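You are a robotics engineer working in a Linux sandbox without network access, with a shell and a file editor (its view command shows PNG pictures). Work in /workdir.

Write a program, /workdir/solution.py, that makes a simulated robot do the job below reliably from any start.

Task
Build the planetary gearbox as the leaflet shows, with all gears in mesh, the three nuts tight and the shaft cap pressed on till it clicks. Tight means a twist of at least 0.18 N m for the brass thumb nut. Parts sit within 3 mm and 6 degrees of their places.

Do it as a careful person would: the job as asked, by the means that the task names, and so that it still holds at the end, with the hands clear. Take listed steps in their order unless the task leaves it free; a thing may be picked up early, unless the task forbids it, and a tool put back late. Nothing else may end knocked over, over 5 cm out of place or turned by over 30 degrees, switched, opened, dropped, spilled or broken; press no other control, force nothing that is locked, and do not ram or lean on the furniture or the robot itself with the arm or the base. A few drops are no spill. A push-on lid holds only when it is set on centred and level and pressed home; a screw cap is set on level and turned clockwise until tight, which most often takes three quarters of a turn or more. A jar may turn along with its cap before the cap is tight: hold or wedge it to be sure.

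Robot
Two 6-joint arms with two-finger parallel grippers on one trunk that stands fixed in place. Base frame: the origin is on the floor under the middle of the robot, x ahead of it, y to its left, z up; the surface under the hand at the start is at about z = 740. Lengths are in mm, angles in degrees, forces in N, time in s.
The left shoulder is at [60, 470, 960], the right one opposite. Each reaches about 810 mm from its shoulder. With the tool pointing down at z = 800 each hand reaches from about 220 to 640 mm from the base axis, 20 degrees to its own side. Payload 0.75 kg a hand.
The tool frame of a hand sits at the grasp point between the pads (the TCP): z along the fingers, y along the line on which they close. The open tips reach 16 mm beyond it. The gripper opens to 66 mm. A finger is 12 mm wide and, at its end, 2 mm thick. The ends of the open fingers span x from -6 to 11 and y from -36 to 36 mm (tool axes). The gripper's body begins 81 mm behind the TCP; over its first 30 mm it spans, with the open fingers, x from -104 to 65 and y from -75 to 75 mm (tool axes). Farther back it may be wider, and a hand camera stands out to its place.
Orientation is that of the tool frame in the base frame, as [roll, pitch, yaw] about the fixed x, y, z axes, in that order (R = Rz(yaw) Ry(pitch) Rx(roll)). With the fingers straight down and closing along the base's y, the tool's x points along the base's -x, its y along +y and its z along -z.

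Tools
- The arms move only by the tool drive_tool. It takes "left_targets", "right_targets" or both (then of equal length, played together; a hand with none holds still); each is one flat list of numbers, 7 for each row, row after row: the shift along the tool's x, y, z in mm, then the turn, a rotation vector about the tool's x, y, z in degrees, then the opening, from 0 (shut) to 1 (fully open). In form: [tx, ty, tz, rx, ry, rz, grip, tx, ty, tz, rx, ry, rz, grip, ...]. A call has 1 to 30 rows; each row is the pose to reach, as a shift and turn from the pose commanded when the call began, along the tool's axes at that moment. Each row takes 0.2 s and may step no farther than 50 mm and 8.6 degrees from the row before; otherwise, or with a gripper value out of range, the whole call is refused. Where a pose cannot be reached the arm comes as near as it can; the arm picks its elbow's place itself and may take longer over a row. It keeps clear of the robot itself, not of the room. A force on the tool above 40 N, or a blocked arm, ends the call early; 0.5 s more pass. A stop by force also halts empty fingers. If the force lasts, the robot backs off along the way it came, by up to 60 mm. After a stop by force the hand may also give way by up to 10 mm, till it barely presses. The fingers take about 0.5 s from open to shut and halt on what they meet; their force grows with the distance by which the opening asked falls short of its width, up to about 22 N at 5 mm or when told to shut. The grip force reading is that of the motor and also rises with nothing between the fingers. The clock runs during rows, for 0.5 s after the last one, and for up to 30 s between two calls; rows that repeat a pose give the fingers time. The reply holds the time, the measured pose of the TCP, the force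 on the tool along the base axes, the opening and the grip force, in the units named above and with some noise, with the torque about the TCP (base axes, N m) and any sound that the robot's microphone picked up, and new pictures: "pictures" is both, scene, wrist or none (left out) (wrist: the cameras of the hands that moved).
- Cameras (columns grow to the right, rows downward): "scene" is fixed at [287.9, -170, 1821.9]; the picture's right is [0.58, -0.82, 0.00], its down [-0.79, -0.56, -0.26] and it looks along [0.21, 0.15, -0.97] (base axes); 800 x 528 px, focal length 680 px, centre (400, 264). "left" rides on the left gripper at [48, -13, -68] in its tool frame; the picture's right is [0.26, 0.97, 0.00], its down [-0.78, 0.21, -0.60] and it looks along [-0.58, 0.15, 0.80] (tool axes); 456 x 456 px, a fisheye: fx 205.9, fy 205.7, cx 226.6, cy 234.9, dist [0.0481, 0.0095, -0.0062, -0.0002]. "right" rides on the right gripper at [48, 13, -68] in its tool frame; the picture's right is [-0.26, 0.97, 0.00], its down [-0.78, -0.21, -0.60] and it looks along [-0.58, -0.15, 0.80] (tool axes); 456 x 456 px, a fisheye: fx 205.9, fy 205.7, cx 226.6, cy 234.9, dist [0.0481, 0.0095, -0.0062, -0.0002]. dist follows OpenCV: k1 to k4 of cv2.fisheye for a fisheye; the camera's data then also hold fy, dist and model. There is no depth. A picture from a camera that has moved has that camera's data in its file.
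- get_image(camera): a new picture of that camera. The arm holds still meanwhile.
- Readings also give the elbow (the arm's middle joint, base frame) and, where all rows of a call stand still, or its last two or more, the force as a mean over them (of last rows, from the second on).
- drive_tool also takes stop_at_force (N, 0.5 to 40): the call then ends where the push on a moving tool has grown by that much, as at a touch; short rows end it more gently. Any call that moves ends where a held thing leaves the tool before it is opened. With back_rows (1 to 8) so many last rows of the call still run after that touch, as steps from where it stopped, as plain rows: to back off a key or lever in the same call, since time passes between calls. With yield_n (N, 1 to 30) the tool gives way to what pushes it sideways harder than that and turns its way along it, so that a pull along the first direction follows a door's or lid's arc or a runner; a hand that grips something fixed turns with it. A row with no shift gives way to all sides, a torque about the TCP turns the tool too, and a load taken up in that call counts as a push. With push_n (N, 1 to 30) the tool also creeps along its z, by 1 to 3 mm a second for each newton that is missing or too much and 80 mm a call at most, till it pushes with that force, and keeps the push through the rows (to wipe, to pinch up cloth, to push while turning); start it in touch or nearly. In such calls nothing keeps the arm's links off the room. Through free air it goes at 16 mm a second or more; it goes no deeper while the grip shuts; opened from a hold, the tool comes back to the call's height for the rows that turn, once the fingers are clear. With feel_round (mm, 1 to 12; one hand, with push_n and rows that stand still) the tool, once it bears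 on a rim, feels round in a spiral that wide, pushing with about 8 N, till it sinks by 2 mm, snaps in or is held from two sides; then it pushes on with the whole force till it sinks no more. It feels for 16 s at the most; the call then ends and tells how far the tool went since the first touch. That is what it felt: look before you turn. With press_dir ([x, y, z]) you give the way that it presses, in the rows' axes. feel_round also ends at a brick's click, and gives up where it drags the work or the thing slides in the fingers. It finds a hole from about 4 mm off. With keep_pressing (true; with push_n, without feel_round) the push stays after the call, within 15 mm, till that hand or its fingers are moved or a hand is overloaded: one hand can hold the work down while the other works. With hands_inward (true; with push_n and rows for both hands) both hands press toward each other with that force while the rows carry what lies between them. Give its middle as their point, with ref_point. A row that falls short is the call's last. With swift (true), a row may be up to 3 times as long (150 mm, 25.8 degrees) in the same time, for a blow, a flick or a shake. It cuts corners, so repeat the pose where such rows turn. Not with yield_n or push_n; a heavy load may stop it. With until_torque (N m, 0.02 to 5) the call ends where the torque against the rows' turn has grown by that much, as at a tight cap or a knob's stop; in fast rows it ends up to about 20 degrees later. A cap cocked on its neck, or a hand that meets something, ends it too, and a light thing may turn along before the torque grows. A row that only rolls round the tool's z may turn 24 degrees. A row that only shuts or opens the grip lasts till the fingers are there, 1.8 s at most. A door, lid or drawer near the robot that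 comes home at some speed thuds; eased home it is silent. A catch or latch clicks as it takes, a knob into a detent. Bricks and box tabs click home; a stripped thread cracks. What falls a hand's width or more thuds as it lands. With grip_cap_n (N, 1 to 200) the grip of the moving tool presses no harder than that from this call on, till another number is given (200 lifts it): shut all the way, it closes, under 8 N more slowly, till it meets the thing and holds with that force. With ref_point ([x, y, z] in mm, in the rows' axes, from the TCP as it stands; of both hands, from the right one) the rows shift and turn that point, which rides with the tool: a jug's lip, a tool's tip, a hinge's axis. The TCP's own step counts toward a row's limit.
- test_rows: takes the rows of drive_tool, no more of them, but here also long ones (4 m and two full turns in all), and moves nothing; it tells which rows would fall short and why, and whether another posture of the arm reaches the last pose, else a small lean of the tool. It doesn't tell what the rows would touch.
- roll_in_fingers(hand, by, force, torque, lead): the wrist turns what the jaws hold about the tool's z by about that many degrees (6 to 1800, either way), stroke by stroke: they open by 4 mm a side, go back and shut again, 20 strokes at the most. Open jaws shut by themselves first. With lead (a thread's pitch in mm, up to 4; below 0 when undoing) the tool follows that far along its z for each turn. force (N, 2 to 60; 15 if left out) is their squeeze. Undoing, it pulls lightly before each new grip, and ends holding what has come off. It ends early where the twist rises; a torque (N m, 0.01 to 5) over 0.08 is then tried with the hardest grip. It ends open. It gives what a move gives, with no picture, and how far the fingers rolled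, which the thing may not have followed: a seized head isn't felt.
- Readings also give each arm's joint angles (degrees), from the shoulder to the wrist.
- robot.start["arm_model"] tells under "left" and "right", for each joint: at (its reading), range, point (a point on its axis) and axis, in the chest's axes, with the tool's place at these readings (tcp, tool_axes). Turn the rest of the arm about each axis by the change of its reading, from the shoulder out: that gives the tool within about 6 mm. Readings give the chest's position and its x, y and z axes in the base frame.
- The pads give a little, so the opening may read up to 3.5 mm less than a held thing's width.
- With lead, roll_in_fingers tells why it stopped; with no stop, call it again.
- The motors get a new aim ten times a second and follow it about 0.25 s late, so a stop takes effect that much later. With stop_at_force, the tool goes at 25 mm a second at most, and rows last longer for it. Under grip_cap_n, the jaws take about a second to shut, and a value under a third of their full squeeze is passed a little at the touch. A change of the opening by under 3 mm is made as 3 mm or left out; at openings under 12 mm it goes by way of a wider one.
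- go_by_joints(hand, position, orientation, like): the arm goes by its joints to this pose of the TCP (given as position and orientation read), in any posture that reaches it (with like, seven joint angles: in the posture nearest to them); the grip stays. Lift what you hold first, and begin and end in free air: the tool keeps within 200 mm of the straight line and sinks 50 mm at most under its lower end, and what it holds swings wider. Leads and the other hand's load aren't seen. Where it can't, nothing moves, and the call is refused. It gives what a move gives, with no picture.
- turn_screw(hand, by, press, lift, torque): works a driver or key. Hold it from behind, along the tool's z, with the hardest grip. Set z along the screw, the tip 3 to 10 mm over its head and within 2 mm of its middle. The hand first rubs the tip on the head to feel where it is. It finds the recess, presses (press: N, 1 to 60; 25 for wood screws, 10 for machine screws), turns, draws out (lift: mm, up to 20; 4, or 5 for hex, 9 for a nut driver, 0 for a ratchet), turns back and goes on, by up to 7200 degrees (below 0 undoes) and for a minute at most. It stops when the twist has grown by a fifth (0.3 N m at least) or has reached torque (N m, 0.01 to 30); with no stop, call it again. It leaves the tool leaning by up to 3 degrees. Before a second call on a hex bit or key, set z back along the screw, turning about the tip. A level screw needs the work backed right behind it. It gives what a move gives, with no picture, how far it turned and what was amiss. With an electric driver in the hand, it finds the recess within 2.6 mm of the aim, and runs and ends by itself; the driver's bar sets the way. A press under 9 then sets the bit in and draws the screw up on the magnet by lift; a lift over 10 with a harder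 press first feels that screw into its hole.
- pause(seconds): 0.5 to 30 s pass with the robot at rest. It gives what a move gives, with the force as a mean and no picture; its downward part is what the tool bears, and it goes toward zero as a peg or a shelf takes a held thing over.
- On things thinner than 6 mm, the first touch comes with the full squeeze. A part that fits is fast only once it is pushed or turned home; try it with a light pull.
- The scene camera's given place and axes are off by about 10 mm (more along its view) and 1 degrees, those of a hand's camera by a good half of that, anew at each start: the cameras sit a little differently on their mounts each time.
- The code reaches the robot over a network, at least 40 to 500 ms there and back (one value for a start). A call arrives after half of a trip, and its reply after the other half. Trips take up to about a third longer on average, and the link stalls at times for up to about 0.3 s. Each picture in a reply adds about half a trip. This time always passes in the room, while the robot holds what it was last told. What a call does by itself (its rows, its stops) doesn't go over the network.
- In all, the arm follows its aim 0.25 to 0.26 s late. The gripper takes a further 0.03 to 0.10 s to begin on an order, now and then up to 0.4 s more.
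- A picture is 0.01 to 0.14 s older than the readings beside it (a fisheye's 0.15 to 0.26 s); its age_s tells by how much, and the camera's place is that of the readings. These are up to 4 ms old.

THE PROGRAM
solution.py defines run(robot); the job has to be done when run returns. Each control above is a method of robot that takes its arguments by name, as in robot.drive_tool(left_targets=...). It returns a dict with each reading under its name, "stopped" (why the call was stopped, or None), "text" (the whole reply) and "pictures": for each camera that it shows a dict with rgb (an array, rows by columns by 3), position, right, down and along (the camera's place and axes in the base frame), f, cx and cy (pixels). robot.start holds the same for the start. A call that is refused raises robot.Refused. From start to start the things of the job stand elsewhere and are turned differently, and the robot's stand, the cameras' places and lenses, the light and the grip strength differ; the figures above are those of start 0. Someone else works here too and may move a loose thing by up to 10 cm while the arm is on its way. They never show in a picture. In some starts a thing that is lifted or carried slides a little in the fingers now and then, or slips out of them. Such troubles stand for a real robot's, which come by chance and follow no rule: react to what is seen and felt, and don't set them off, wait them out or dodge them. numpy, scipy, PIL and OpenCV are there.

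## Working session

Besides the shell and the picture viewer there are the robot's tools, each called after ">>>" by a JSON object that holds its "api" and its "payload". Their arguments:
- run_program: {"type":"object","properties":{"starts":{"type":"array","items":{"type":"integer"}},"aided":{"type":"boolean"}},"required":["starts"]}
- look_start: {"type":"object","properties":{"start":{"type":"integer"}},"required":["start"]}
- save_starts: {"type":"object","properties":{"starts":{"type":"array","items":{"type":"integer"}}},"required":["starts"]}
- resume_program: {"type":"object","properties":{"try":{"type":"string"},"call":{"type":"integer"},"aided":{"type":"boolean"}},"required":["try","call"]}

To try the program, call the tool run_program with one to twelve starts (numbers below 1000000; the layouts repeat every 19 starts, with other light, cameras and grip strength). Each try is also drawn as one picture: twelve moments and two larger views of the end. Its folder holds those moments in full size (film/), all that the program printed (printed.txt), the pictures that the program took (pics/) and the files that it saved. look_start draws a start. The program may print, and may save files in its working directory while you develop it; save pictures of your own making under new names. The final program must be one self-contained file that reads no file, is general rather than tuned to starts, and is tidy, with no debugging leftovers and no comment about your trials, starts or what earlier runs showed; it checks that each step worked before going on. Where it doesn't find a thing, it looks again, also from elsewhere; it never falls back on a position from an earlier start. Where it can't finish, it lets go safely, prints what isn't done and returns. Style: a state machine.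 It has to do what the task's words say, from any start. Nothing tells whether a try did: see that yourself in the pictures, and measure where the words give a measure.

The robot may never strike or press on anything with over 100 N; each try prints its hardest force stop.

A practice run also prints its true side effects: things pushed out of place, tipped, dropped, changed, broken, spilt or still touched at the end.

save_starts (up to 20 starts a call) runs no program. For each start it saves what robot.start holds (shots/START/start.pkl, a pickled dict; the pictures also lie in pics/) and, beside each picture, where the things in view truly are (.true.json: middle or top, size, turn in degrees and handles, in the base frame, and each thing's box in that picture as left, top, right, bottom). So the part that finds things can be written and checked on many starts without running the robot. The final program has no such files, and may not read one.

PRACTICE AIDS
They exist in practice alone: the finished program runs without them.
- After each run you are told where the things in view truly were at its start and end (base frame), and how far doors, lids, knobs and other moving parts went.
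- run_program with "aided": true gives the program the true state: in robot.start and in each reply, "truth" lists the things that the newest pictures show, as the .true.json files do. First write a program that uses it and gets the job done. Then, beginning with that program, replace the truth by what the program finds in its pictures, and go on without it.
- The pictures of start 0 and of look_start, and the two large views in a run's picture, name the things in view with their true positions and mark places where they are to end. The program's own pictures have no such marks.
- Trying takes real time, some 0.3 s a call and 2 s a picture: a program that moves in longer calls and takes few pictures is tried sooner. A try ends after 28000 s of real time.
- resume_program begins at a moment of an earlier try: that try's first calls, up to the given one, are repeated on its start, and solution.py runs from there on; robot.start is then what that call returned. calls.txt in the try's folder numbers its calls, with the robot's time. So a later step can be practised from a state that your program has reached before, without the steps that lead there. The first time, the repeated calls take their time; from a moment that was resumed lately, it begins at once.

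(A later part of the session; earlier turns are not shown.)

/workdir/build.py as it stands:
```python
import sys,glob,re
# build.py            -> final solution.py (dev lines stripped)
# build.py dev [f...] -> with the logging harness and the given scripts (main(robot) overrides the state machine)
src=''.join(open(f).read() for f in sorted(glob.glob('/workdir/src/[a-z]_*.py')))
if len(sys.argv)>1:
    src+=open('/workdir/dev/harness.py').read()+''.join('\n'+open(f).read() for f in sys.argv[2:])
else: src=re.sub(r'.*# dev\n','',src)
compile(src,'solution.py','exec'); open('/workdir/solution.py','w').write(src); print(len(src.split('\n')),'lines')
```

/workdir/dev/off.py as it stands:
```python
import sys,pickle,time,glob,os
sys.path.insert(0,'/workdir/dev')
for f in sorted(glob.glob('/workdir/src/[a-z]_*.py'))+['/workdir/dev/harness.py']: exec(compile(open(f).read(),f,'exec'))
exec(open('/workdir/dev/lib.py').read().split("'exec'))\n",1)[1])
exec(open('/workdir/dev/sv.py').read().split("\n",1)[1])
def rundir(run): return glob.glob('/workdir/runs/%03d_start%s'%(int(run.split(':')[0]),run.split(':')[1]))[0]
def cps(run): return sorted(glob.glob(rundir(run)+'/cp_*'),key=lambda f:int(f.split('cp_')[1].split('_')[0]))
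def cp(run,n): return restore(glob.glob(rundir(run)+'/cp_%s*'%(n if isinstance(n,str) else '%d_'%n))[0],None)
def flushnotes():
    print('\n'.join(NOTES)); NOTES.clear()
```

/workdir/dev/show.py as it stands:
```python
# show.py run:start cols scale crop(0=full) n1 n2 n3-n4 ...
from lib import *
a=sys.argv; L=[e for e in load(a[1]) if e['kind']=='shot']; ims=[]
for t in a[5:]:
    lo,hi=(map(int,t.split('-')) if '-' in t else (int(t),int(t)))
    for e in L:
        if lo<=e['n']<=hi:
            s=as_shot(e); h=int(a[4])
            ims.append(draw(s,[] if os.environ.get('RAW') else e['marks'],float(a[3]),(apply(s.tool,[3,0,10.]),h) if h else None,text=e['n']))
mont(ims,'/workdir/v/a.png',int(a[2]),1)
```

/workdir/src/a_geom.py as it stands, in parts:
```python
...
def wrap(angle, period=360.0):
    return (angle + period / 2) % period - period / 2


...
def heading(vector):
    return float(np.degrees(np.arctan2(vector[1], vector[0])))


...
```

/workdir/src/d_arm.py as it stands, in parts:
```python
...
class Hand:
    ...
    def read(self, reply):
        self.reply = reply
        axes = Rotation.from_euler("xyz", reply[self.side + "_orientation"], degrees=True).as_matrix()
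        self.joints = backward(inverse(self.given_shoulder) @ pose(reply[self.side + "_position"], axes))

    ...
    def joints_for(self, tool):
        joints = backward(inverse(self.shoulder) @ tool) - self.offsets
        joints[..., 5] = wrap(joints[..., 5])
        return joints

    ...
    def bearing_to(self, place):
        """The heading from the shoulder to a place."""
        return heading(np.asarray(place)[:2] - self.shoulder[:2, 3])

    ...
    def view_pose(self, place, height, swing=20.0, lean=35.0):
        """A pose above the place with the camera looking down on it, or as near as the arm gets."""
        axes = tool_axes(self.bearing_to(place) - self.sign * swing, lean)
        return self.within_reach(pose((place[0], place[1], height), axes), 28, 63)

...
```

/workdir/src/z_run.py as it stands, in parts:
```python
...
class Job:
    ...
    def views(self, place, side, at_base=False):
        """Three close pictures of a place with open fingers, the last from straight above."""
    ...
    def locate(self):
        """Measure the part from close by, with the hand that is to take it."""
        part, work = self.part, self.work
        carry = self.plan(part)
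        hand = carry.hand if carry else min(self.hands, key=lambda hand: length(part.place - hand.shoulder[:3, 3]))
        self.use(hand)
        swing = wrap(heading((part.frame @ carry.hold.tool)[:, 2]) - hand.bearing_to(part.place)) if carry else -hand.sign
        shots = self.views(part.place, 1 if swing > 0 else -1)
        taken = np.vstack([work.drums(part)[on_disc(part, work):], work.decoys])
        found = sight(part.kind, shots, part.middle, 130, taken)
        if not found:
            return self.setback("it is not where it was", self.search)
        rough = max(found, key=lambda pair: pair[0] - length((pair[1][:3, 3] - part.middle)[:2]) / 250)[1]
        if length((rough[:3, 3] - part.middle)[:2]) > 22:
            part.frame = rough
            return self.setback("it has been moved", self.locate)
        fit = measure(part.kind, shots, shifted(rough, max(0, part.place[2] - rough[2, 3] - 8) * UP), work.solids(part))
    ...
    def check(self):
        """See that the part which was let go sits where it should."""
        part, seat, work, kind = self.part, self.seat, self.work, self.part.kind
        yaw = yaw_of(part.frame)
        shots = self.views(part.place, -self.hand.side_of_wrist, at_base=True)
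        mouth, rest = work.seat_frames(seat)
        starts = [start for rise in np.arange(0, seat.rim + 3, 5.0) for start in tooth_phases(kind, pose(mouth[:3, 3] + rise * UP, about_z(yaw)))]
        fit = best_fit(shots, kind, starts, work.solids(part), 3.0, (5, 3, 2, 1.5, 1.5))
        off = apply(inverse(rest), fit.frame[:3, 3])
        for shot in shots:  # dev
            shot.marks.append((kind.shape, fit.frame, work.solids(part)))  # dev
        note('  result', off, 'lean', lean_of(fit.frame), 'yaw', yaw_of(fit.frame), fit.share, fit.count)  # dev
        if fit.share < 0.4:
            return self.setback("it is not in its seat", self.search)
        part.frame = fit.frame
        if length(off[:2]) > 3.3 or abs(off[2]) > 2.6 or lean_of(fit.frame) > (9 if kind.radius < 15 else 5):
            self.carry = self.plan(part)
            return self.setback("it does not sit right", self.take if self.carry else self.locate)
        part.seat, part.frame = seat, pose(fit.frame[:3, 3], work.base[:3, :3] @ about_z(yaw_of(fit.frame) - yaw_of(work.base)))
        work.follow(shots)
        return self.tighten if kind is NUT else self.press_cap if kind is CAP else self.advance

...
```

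```bash
cd /workdir/dev && python3 - <<'EOF'
from off import *
for h in cp('46:19','cal')['hands']:
    for side in (1,-1):
        t=h.view_pose(np.array([0,0,0.]),60,-20*side*h.sign); print(h.side,side,h.joints_for(t).round())
EOF
```

```text
left 1 [-50.  53.  59.  27.  39. 144.]
left -1 [ -42.   53.   59.  -19.   39. -139.]
right 1 [ 42.  54.  57.  22.  37. 143.]
right -1 [  51.   54.   57.  -23.   37. -140.]
```

```bash
cd /workdir && python3 - <<'EOF'
p='src/z_run.py'; s=open(p).read()
s=s.replace("self.views(part.place, -self.hand.side_of_wrist, at_base=True)","self.views(part.place, self.hand.side_of_wrist, at_base=True)")
s=s.replace('''        swing = wrap(heading((part.frame @ carry.hold.tool)[:, 2]) - hand.bearing_to(part.place)) if carry else -hand.sign
        shots = self.views(part.place, 1 if swing > 0 else -1)
''','''        shots = self.views(part.place, np.sign(hand.joints_for(part.frame @ carry.hold.tool)[5]) if carry else hand.side_of_wrist)
''')
open(p,'w').write(s)
EOF
echo 'STOP_AT = 5' > dev/stop.py; python3 build.py dev dev/stop.py
```

```text
2238 lines
```

>>> {"api": "run_program", "payload": {"starts": [19,5,6], "aided": true}}

```text
start 19: the program ran to its end; ended at 1495 s after 1169 calls; force stops 0; side effects: none; picture: runs/047_start19/film.png
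truly, at the start (base frame, mm): steel dowel middle [430.0, 150.0, 763.0], turned -90.0 degrees; planet gear middle [440.0, 395.0, 759.0], turned -90.0 degrees; steel dowel middle [488.0, 150.0, 763.0], turned -90.0 degrees; planet gear middle [445.0, 207.0, 755.0], turned -16.0 degrees; steel dowel middle [546.0, 150.0, 763.0], turned -90.0 degrees; planet gear middle [376.0, 145.0, 753.0], turned 53.0 degrees; blue bearing middle [510.0, 400.0, 757.0], turned -90.0 degrees; blue bearing middle [510.0, 340.0, 757.0], turned -90.0 degrees; blue bearing middle [510.0, 280.0, 757.0], turned -90.0 degrees; blue bearing middle [510.0, 220.0, 757.0], turned -90.0 degrees; sun gear middle [640.0, 210.0, 780.0], turned -90.0 degrees; ring gear middle [645.0, 360.0, 760.0], turned 148.0 degrees; three-armed cover middle [601.0, -320.0, 761.0], turned -90.0 degrees; hand crank middle [686.0, -87.0, 765.0], turned 92.0 degrees; brass thumb nut middle [435.0, -140.0, 758.0], turned -90.0 degrees; brass thumb nut middle [435.0, -205.0, 758.0], turned -90.0 degrees
truly, at the end (base frame, mm): steel dowel middle [506.0, -21.0, 775.0], turned -112.0 degrees; planet gear middle [440.0, 395.0, 759.0], turned -90.0 degrees; steel dowel middle [506.0, 42.0, 775.0], turned -91.0 degrees; planet gear middle [445.0, 207.0, 755.0], turned -16.0 degrees; steel dowel middle [560.0, 11.0, 775.0], turned -109.0 degrees; planet gear middle [375.0, 145.0, 752.0], turned 53.0 degrees; blue bearing middle [510.0, 400.0, 757.0], turned -90.0 degrees; blue bearing middle [510.0, 340.0, 757.0], turned -90.0 degrees; blue bearing middle [335.0, -108.0, 743.0], turned -45.0 degrees; blue bearing middle [524.0, 11.0, 767.0], turned -120.0 degrees; sun gear middle [640.0, 210.0, 780.0], turned -90.0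 degrees; ring gear middle [646.0, 361.0, 760.0], turned 148.0 degrees; three-armed cover middle [601.0, -320.0, 761.0], turned -90.0 degrees; hand crank middle [686.0, -86.0, 765.0], turned 92.0 degrees; brass thumb nut middle [435.0, -140.0, 758.0], turned -90.0 degrees; brass thumb nut middle [435.0, -205.0, 758.0], turned -90.0 degrees
bearing: it does not sit right
bearing: the fingers do not get down beside it
bearing: it cannot be seated as it is held
bearing: it does not go in
bearing: it does not go in
bearing: it does not go in
bearing: it does not go in
bearing: it does not go in
bearing: it does not go in
Not done: the bearing at [0.0, 0.0] on the base
Not done: the bearing at [36.0, 0.0] on the base
Not done: the bearing at [-18.0, 31.0] on the base
Not done: the bearing at [-18.0, -31.0] on the base
Not done: the sun gear at [0.0, 0.0] on the base
Not done: the planet gear at [36.0, 0.0] on the base
Not done: the planet gear at [-18.0, 31.0] on the base
Not done: the planet gear at [-18.0, -31.0] on the base
Not done: the ring gear at [0.0, 0.0] on the base
Not done: the cover at [0.0, 0.0] on the base
Not done: the nut at [38.0, 65.0] on the base
Not done: the nut at [-75.0, 0.0] on the base
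Not done: the nut at [38.0, -65.0] on the base
Not done: the crank at [0.0, 0.0] on the base
Not done: the cap at [0.0, 0.0] on the base
calls 1169 real 1256 cpu 44

start 5: the program ran to its end; ended at 1634 s after 1186 calls; force stops 0; side effects: none; picture: runs/047_start5/film.png
truly, at the start (base frame, mm): steel dowel middle [430.0, 250.0, 763.0], turned -90.0 degrees; planet gear middle [440.0, 495.0, 759.0], turned -90.0 degrees; steel dowel middle [488.0, 250.0, 763.0], turned -90.0 degrees; planet gear middle [348.0, 281.0, 747.0], turned 170.0 degrees; steel dowel middle [546.0, 250.0, 763.0], turned -90.0 degrees; planet gear middle [435.0, 302.0, 755.0], turned 7.0 degrees; blue bearing middle [510.0, 500.0, 757.0], turned -90.0 degrees; blue bearing middle [510.0, 440.0, 757.0], turned -90.0 degrees; blue bearing middle [510.0, 380.0, 757.0], turned -90.0 degrees; blue bearing middle [510.0, 320.0, 757.0], turned -90.0 degrees; sun gear middle [640.0, 310.0, 780.0], turned -90.0 degrees; ring gear middle [707.0, 452.0, 756.0], turned -176.0 degrees; three-armed cover middle [601.0, -220.0, 761.0], turned -90.0 degrees; hand crank middle [635.0, -58.0, 765.0], turned -90.0 degrees; brass thumb nut middle [359.0, -144.0, 747.0], turned -61.0 degrees; brass thumb nut middle [435.0, -105.0, 758.0], turned -90.0 degrees
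truly, at the end (base frame, mm): steel dowel middle [507.0, 80.0, 775.0], turned -110.0 degrees; planet gear middle [440.0, 495.0, 759.0], turned -90.0 degrees; steel dowel middle [508.0, 142.0, 775.0], turned -111.0 degrees; planet gear middle [348.0, 281.0, 747.0], turned 170.0 degrees; steel dowel middle [561.0, 111.0, 775.0], turned -76.0 degrees; planet gear middle [435.0, 302.0, 755.0], turned 7.0 degrees; blue bearing middle [510.0, 500.0, 757.0], turned -90.0 degrees; blue bearing middle [510.0, 440.0, 757.0], turned -90.0 degrees; blue bearing middle [375.0, -60.0, 747.0], turned -123.0 degrees; blue bearing middle [525.0, 111.0, 767.0], turned -76.0 degrees; sun gear middle [640.0, 310.0, 780.0], turned -90.0 degrees; ring gear middle [708.0, 452.0, 756.0], turned -176.0 degrees; three-armed cover middle [601.0, -220.0, 761.0], turned -90.0 degrees; hand crank middle [635.0, -58.0, 765.0], turned -90.0 degrees; brass thumb nut middle [359.0, -144.0, 747.0], turned -61.0 degrees; brass thumb nut middle [435.0, -105.0, 758.0], turned -90.0 degrees
bearing: it does not sit right
bearing: it does not sit right
bearing: the fingers have not got it
bearing: it does not go in
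bearing: it does not go in
bearing: it does not go in
bearing: it does not go in
bearing: it does not go in
bearing: it does not go in
Not done: the bearing at [0.0, 0.0] on the base
Not done: the bearing at [36.0, 0.0] on the base
Not done: the bearing at [-18.0, 31.0] on the base
Not done: the bearing at [-18.0, -31.0] on the base
Not done: the sun gear at [0.0, 0.0] on the base
Not done: the planet gear at [36.0, 0.0] on the base
Not done: the planet gear at [-18.0, 31.0] on the base
Not done: the planet gear at [-18.0, -31.0] on the base
Not done: the ring gear at [0.0, 0.0] on the base
Not done: the cover at [0.0, 0.0] on the base
Not done: the nut at [38.0, 65.0] on the base
Not done: the nut at [-75.0, 0.0] on the base
Not done: the nut at [38.0, -65.0] on the base
Not done: the crank at [0.0, 0.0] on the base
Not done: the cap at [0.0, 0.0] on the base
calls 1186 real 1287 cpu 44

start 6: the program ran to its end; ended at 1656 s after 1097 calls; force stops 0; side effects: none; picture: runs/047_start6/film.png
truly, at the start (base frame, mm): steel dowel middle [480.0, 100.0, 763.0], turned -90.0 degrees; planet gear middle [436.0, 60.0, 755.0], turned -7.0 degrees; steel dowel middle [538.0, 100.0, 763.0], turned -90.0 degrees; planet gear middle [490.0, 270.0, 759.0], turned -90.0 degrees; steel dowel middle [596.0, 100.0, 763.0], turned -90.0 degrees; planet gear middle [425.0, 136.0, 752.0], turned -165.0 degrees; blue bearing middle [560.0, 350.0, 757.0], turned -90.0 degrees; blue bearing middle [560.0, 290.0, 757.0], turned -90.0 degrees; blue bearing middle [560.0, 230.0, 757.0], turned -90.0 degrees; blue bearing middle [560.0, 170.0, 757.0], turned -90.0 degrees; sun gear middle [690.0, 160.0, 780.0], turned -90.0 degrees; ring gear middle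 [756.0, 325.0, 755.0], turned -177.0 degrees; three-armed cover middle [651.0, -370.0, 761.0], turned -90.0 degrees; hand crank middle [685.0, -209.0, 765.0], turned -90.0 degrees; brass thumb nut middle [485.0, -190.0, 758.0], turned -90.0 degrees; brass thumb nut middle [485.0, -255.0, 758.0], turned -90.0 degrees
truly, at the end (base frame, mm): steel dowel middle [611.0, -40.0, 775.0], turned -111.0 degrees; planet gear middle [436.0, 60.0, 755.0], turned -7.0 degrees; steel dowel middle [557.0, -71.0, 775.0], turned -148.0 degrees; planet gear middle [490.0, 270.0, 759.0], turned -90.0 degrees; steel dowel middle [557.0, -8.0, 775.0], turned -91.0 degrees; planet gear middle [423.0, 136.0, 752.0], turned -168.0 degrees; blue bearing middle [560.0, 350.0, 757.0], turned -90.0 degrees; blue bearing middle [560.0, 290.0, 757.0], turned -90.0 degrees; blue bearing middle [405.0, -8.0, 743.0], turned -115.0 degrees; blue bearing middle [575.0, -40.0, 767.0], turned -58.0 degrees; sun gear middle [690.0, 160.0, 780.0], turned -90.0 degrees; ring gear middle [757.0, 325.0, 755.0], turned -178.0 degrees; three-armed cover middle [651.0, -370.0, 761.0], turned -90.0 degrees; hand crank middle [685.0, -208.0, 765.0], turned -90.0 degrees; brass thumb nut middle [485.0, -190.0, 758.0], turned -90.0 degrees; brass thumb nut middle [485.0, -255.0, 758.0], turned -90.0 degrees
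bearing: it does not sit right
bearing: the fingers do not get down beside it
bearing: it does not go in
bearing: it does not go in
bearing: it cannot be seated as it is held
bearing: it does not go in
bearing: it does not go in
bearing: it does not go in
bearing: it does not go in
Not done: the bearing at [0.0, 0.0] on the base
Not done: the bearing at [36.0, 0.0] on the base
Not done: the bearing at [-18.0, 31.0] on the base
Not done: the bearing at [-18.0, -31.0] on the base
Not done: the sun gear at [0.0, 0.0] on the base
Not done: the planet gear at [36.0, 0.0] on the base
Not done: the planet gear at [-18.0, 31.0] on the base
Not done: the planet gear at [-18.0, -31.0] on the base
Not done: the ring gear at [0.0, 0.0] on the base
Not done: the cover at [0.0, 0.0] on the base
Not done: the nut at [38.0, 65.0] on the base
Not done: the nut at [-75.0, 0.0] on the base
Not done: the nut at [38.0, -65.0] on the base
Not done: the crank at [0.0, 0.0] on the base
Not done: the cap at [0.0, 0.0] on the base
calls 1097 real 1271 cpu 39
```

```bash
cd /workdir; awk '/== choose 3/{f=1} f' runs/047_start19/notes.txt | head -70 | cut -c1-260; grep '==' runs/047_start19/notes.txt | head -30
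```

```text
 160 == choose 3 left t 314.7
 160 == locate 3 left t 314.7
 165   measured [-16.29 210.27   3.25] lean 6.78 yaw -0.04 0.88 338
 165 == take 3 left t 335.7
 165   carry left 5.63  [-1. -0. 15.] lean 33 width 22 [-23.  38.  98. -37.  30. -94.] [ -41.   57.   57.  -22.   41. -130.]
 166   near [-0.   -0.24  0.3  -0.12] 0.76 122
 167   near [-0.   -0.05  0.26 -0.06] 0.71 113
 172   gripped 0.19 20.9
 174   in hand [-0.38 -1.03  0.33  0.34 -1.44 -0.2 ] 0.69 110
 174 == hover 3 left t 346.8
 175   in hand [ 8.79  1.75  0.24  0.37 -1.66 -0.56] 0.81 130
 175   base [-0.05  0.07 -0.15 -1.13  0.61 -0.29] 0.76 155
 175   seated dowel [ 0.    0.   -0.09] 0.96 22
 175   seated dowel [-0.    0.08  0.14] 1.0 32
 175   seated dowel [ 0.   -0.1   0.06] 1.0 32
 177   in hand [ 8.5   2.28  0.28  0.36 -1.76 -0.62] 0.78 125
 177   base [ 0.    0.02 -0.03 -1.6   0.81 -0.43] 0.79 138
 177 == insert 3 left t 352.2
 190   lowered to 5.1 owed 5.8: 8.9(0.9 0.7) 8.3(0.7 -0.1) 7.1(-0.2 -1.0) 6.5(0.5 -0.2) 5.9(0.5 -0.1) 5.4(0.1 -0.0) J 5.0(-0.0 1.5) 5.0(-0.1 1.5) J 4.8(-0.0 1.3) J 4.9(0.1 1.1) J 5.1(0.2 0.7)
 193 == check 3 left t 369.9
 194   base [ 0.04  0.08 -0.09 -1.52  0.69  0.32] 0.73 210
 195   base [-0.07  0.06 -0.11 -1.07  0.17  0.01] 0.78 208
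 196   base [-0.07 -0.08  0.01 -1.35  0.69 -0.45] 0.73 162
 196   result [ 0.45 -0.26  2.69] lean 6.15 yaw -4.15 0.94 366
 196 !! it does not sit right
 196 == take 3 left t 377.1
 197   carry right 6.39  [-1.  1. 15.] lean 33 width 22 [ 41.  56.  63.  35.  29. 131.] [ 41.  60.  51.  28.  43. 128.]
 198   near [-0.   -0.09 -0.21 -0.18] 0.56 90
 199   near [-0.   -0.25  0.16 -0.16] 0.64 102
 201 !! the fingers do not get down beside it
 201 == recover 3 right t 389.0
 203 == search 3 right t 391.3
 206   search
 206 == survey 3 right t 397.4
 226 cover 0.32@94,-329 0.13@24,-329
 226 ring gear 0.60@118,350
 226 crank 0.40@158,-115 0.23@156,-83
 226 sun gear 0.55@112,200
 226 planet gear 0.70@-79,196 0.70@-85,386 0.60@-147,132
 226 bearing 0.60@-15,270 0.59@-15,390 0.56@-15,330
 226 cap 0.52@-83,-449
 226 nut 0.68@-89,-149 0.67@-91,-215 0.62@-131,-283 0.30@-167,-527
 226 == choose 3 right t 450.0
 226 == locate 3 right t 450.0
 231   measured [-17.44 268.96   3.82] lean 7.31 yaw 0.02 0.71 306
 231 == take 3 left t 476.1
 231   carry left 5.7  [-1.  1. 15.] lean 33 width 22 [ -17.   34.  105.  -43.   27. -108.] [ -44.   54.   63.   -8.   32. -159.]
 234   near [-0.    0.72  1.97 -0.21] 0.64 103
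 235   near [-0.   -0.26 -0.09 -0.05] 0.64 102
 240   gripped 0.07 20.8
 242   in hand [ 0.66  0.03  0.57 -0.58 -0.39 -0.18] 0.55 88
 242 == hover 3 left t 500.1
 243   in hand [ 4.25 -4.03  0.55 -0.18 -0.7  -1.53] 0.69 111
 243   base [-0.06  0.02 -0.13 -1.35  0.81 -0.13] 0.72 167
 243   seated dowel [0.   0.09 0.02] 1.0 18
 243   seated dowel [-0.   -0.05 -0.13] 1.0 32
 243   seated dowel [ 0.    0.05 -0.08] 1.0 32
 245   in hand [ 5.01 -6.32  0.49 -0.23 -0.83 -2.02] 0.74 118
 245   base [-0.    0.04 -0.1  -0.57 -0.05 -0.67] 0.72 103
 245 == insert 3 left t 505.6
 262   lowered to 8.3 owed 14.0: 9.4(0.6 0.6) 9.6(0.4 0.8) 9.4(-0.3 0.5) 9.4(-0.3 0.6) 9.6(0.8 -0.1) 9.2(-0.5 0.2) 9.2(-0.7 0.4) 9.2(-0.1 0.4) 8.8(0.1 0.7) 8.7(-0.4 1.0) 8.7(-0.6 1.3) 8.6(-0.9 1.4) 8.5(-1.9 1.5) 8.3(-2.0 1.5) 8.3(-1.9 1.4)
 264 == hover 3 left t 520.2
 265   in hand [ 5.3  -6.71  0.48 -0.19 -0.72 -1.87] 0.83 133
 265   base [-0.01 -0.04 -0.01 -1.58  0.18  0.05] 0.69 144
 265   seated dowel [0.   0.15 0.07] 0.91 21
 265   seated dowel [-0.    0.07  0.14] 1.0 32
 265   seated dowel [-0.   -0.03 -0.05] 1.0 32
 267   in hand [ 4.82 -6.71  0.46 -0.18 -0.64 -1.65] 0.78 124
 267   base [-0.03  0.   -0.41 -0.33  0.06  0.07] 0.73 116
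 267 == insert 3 left t 525.6
   0 == calibrate 0 None t 0.0
  22 == survey 0 None t 64.4
  41 == choose 0 right t 113.3
  41 == locate 0 right t 113.3
  47 == take 0 left t 141.8
  55 == hover 0 left t 150.8
  58 == insert 0 left t 157.4
  75 == check 0 left t 178.8
  78 == advance 0 left t 184.3
  78 == choose 1 left t 184.3
  78 == locate 1 left t 184.3
  81 == take 1 left t 191.4
  93 == hover 1 left t 215.7
  96 == insert 1 left t 220.5
 111 == check 1 left t 233.8
 114 == advance 1 left t 239.9
 114 == choose 2 left t 239.9
 114 == locate 2 left t 239.9
 118 == take 2 left t 256.8
 127 == hover 2 left t 266.8
 130 == insert 2 left t 272.0
 157 == check 2 left t 309.1
 160 == advance 2 left t 314.7
 160 == choose 3 left t 314.7
 160 == locate 3 left t 314.7
 165 == take 3 left t 335.7
 174 == hover 3 left t 346.8
 177 == insert 3 left t 352.2
 193 == check 3 left t 369.9
 196 == take 3 left t 377.1
```

```bash
cd /workdir/dev && python3 show.py 47:19 4 2.2 100 163-167 174-177 194-196 && for s in 5 6; do awk '/== choose 3/{f=1} f' ../runs/047_start$s/notes.txt | head -32 | grep -v -e seated -e '=='| cut -c1-260; done
```

```text
 162   measured [-15.93 209.24   2.58] lean 10.87 yaw -0.03 0.78 339
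 162   carry left 6.02  [-2.  1. 15.] lean 37 width 22 [ -6.  38.  96. -39.  47. -76.] [ -29.   43.   87.  -53.   28. -104.]
 164   near [-0.    0.06  1.24  0.13] 0.78 125
 165   near [-0.    0.21  0.08 -0.1 ] 0.8 128
 170   gripped 0.11 20.8
 172   in hand [ 0.53 -1.8   0.54 -0.23 -0.9   0.18] 0.72 116
 173   in hand [-0.01 -2.28  0.53 -0.29 -0.94 -0.08] 0.69 111
 173   base [ 0.12  0.06 -0.35 -1.55  0.88  0.07] 0.77 155
 175   in hand [-0.6  -2.76  0.52 -0.32 -0.96 -0.29] 0.78 124
 175   base [ 0.05  0.02 -0.47 -1.46  0.85 -0.23] 0.7 113
 193   lowered to 6.1 owed 6.4: 11.5(-2.0 1.1) 9.2(-0.0 -0.6) 9.8(-0.4 0.4) 9.6(-0.5 0.1) 9.4(-0.5 -0.1) 9.2(-0.2 -0.0) 7.8(0.3 0.1) 7.0(0.5 0.2) 7.0(0.1 0.6) J 7.2(-1.5 0.3) J 6.4(0.3 2.0) J 5.7(1.0 1.2) J 5.9(0.9 1.3) J 6.1(0.4 1.3) J 5.9(0.2 1.7) J 6.1(0.8 
 196   in hand [-1.47 -3.02  0.5  -0.33 -0.95 -0.42] 0.71 113
 196   base [ 0.09  0.03 -0.4  -1.64  0.77 -0.25] 0.7 139
 198   in hand [-2.08 -3.35  0.49 -0.35 -0.93 -0.5 ] 0.78 125
 198   base [ 0.03  0.01 -0.51 -1.17  0.9  -0.42] 0.67 117
 209   lowered to 7.3 owed 6.6: 10.5(-0.5 -0.4) 7.2(1.1 -0.4) 7.2(-0.4 0.3) 7.2(-0.8 0.5) J 7.2(-1.9 1.6) J 7.2(-1.1 0.2) J 7.2(-1.1 1.3) J 7.0(-0.6 0.7) J 7.3(-0.0 -0.8)
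 212   in hand [-2.76 -3.82  0.47 -0.34 -0.94 -0.64] 0.68 108
 212   base [ 0.08  0.04 -0.36 -1.66  0.9  -0.11] 0.73 149
 155   measured [-15.37 210.2    3.52] lean 7.31 yaw -0.05 0.89 326
 155   carry left 6.91  [-1. -0. 15.] lean 44 width 22 [-20.  53.  69. -43.  53. -81.] [ -44.   65.   46.   -9.   26. -164.]
 156   near [-0.    0.7   0.02 -0.11] 0.68 108
 157   near [-0.   -0.16 -0.   -0.1 ] 0.64 102
 161   gripped -1.87 20.4
 163   in hand [ 1.41 -0.25 -0.93 -0.22 -0.69  0.63] 0.76 121
 164   in hand [ 2.11 -0.29 -0.93 -0.3  -0.74  0.09] 0.77 123
 164   base [ 0.05 -0.02 -0.29 -0.89  0.32 -0.31] 0.85 138
 166   in hand [ 2.32 -0.23 -0.92 -0.32 -0.84 -0.31] 0.75 120
 166   base [ 0.02  0.03 -0.39 -0.67  0.26 -0.42] 0.76 133
 183   lowered to 5.4 owed 6.1: 10.0(-0.4 0.7) 9.6(-1.0 0.4) 9.1(-0.5 0.2) 9.4(-1.6 -0.2) 8.1(0.5 -0.3) 8.4(0.4 0.7) 8.4(0.4 0.6) 7.5(-0.2 -0.6) 7.1(-0.8 -0.1) 5.6(-0.4 0.2) 5.5(-0.7 0.6) J 5.5(-0.6 0.6) J 5.5(-0.3 0.3) J 5.6(-0.8 1.6) J 5.4(-0.6 0.4)
 186   in hand [ 2.32 -0.1  -0.92 -0.36 -0.83 -0.42] 0.77 123
 186   base [ 0.01 -0.01 -0.37 -0.77  0.49 -0.18] 0.82 156
 188   in hand [ 2.48  0.17 -0.92 -0.38 -0.91 -0.62] 0.78 125
 188   base [ 0.04 -0.   -0.31 -0.83  0.28 -0.48] 0.74 126
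 198   lowered to 5.4 owed 4.0: 8.2(-0.3 -0.5) 7.5(-0.7 -0.6) 7.0(0.3 -0.2) 7.0(0.3 -0.1) 5.2(0.4 0.2) 5.2(0.3 0.3) J 5.6(-0.5 1.3) J 5.4(-0.5 0.8)
 201   in hand [ 2.44  0.41 -0.91 -0.32 -0.98 -0.8 ] 0.8 128
 201   base [ 0.07 -0.02 -0.26 -1.04  0.46 -0.06] 0.82 155
```

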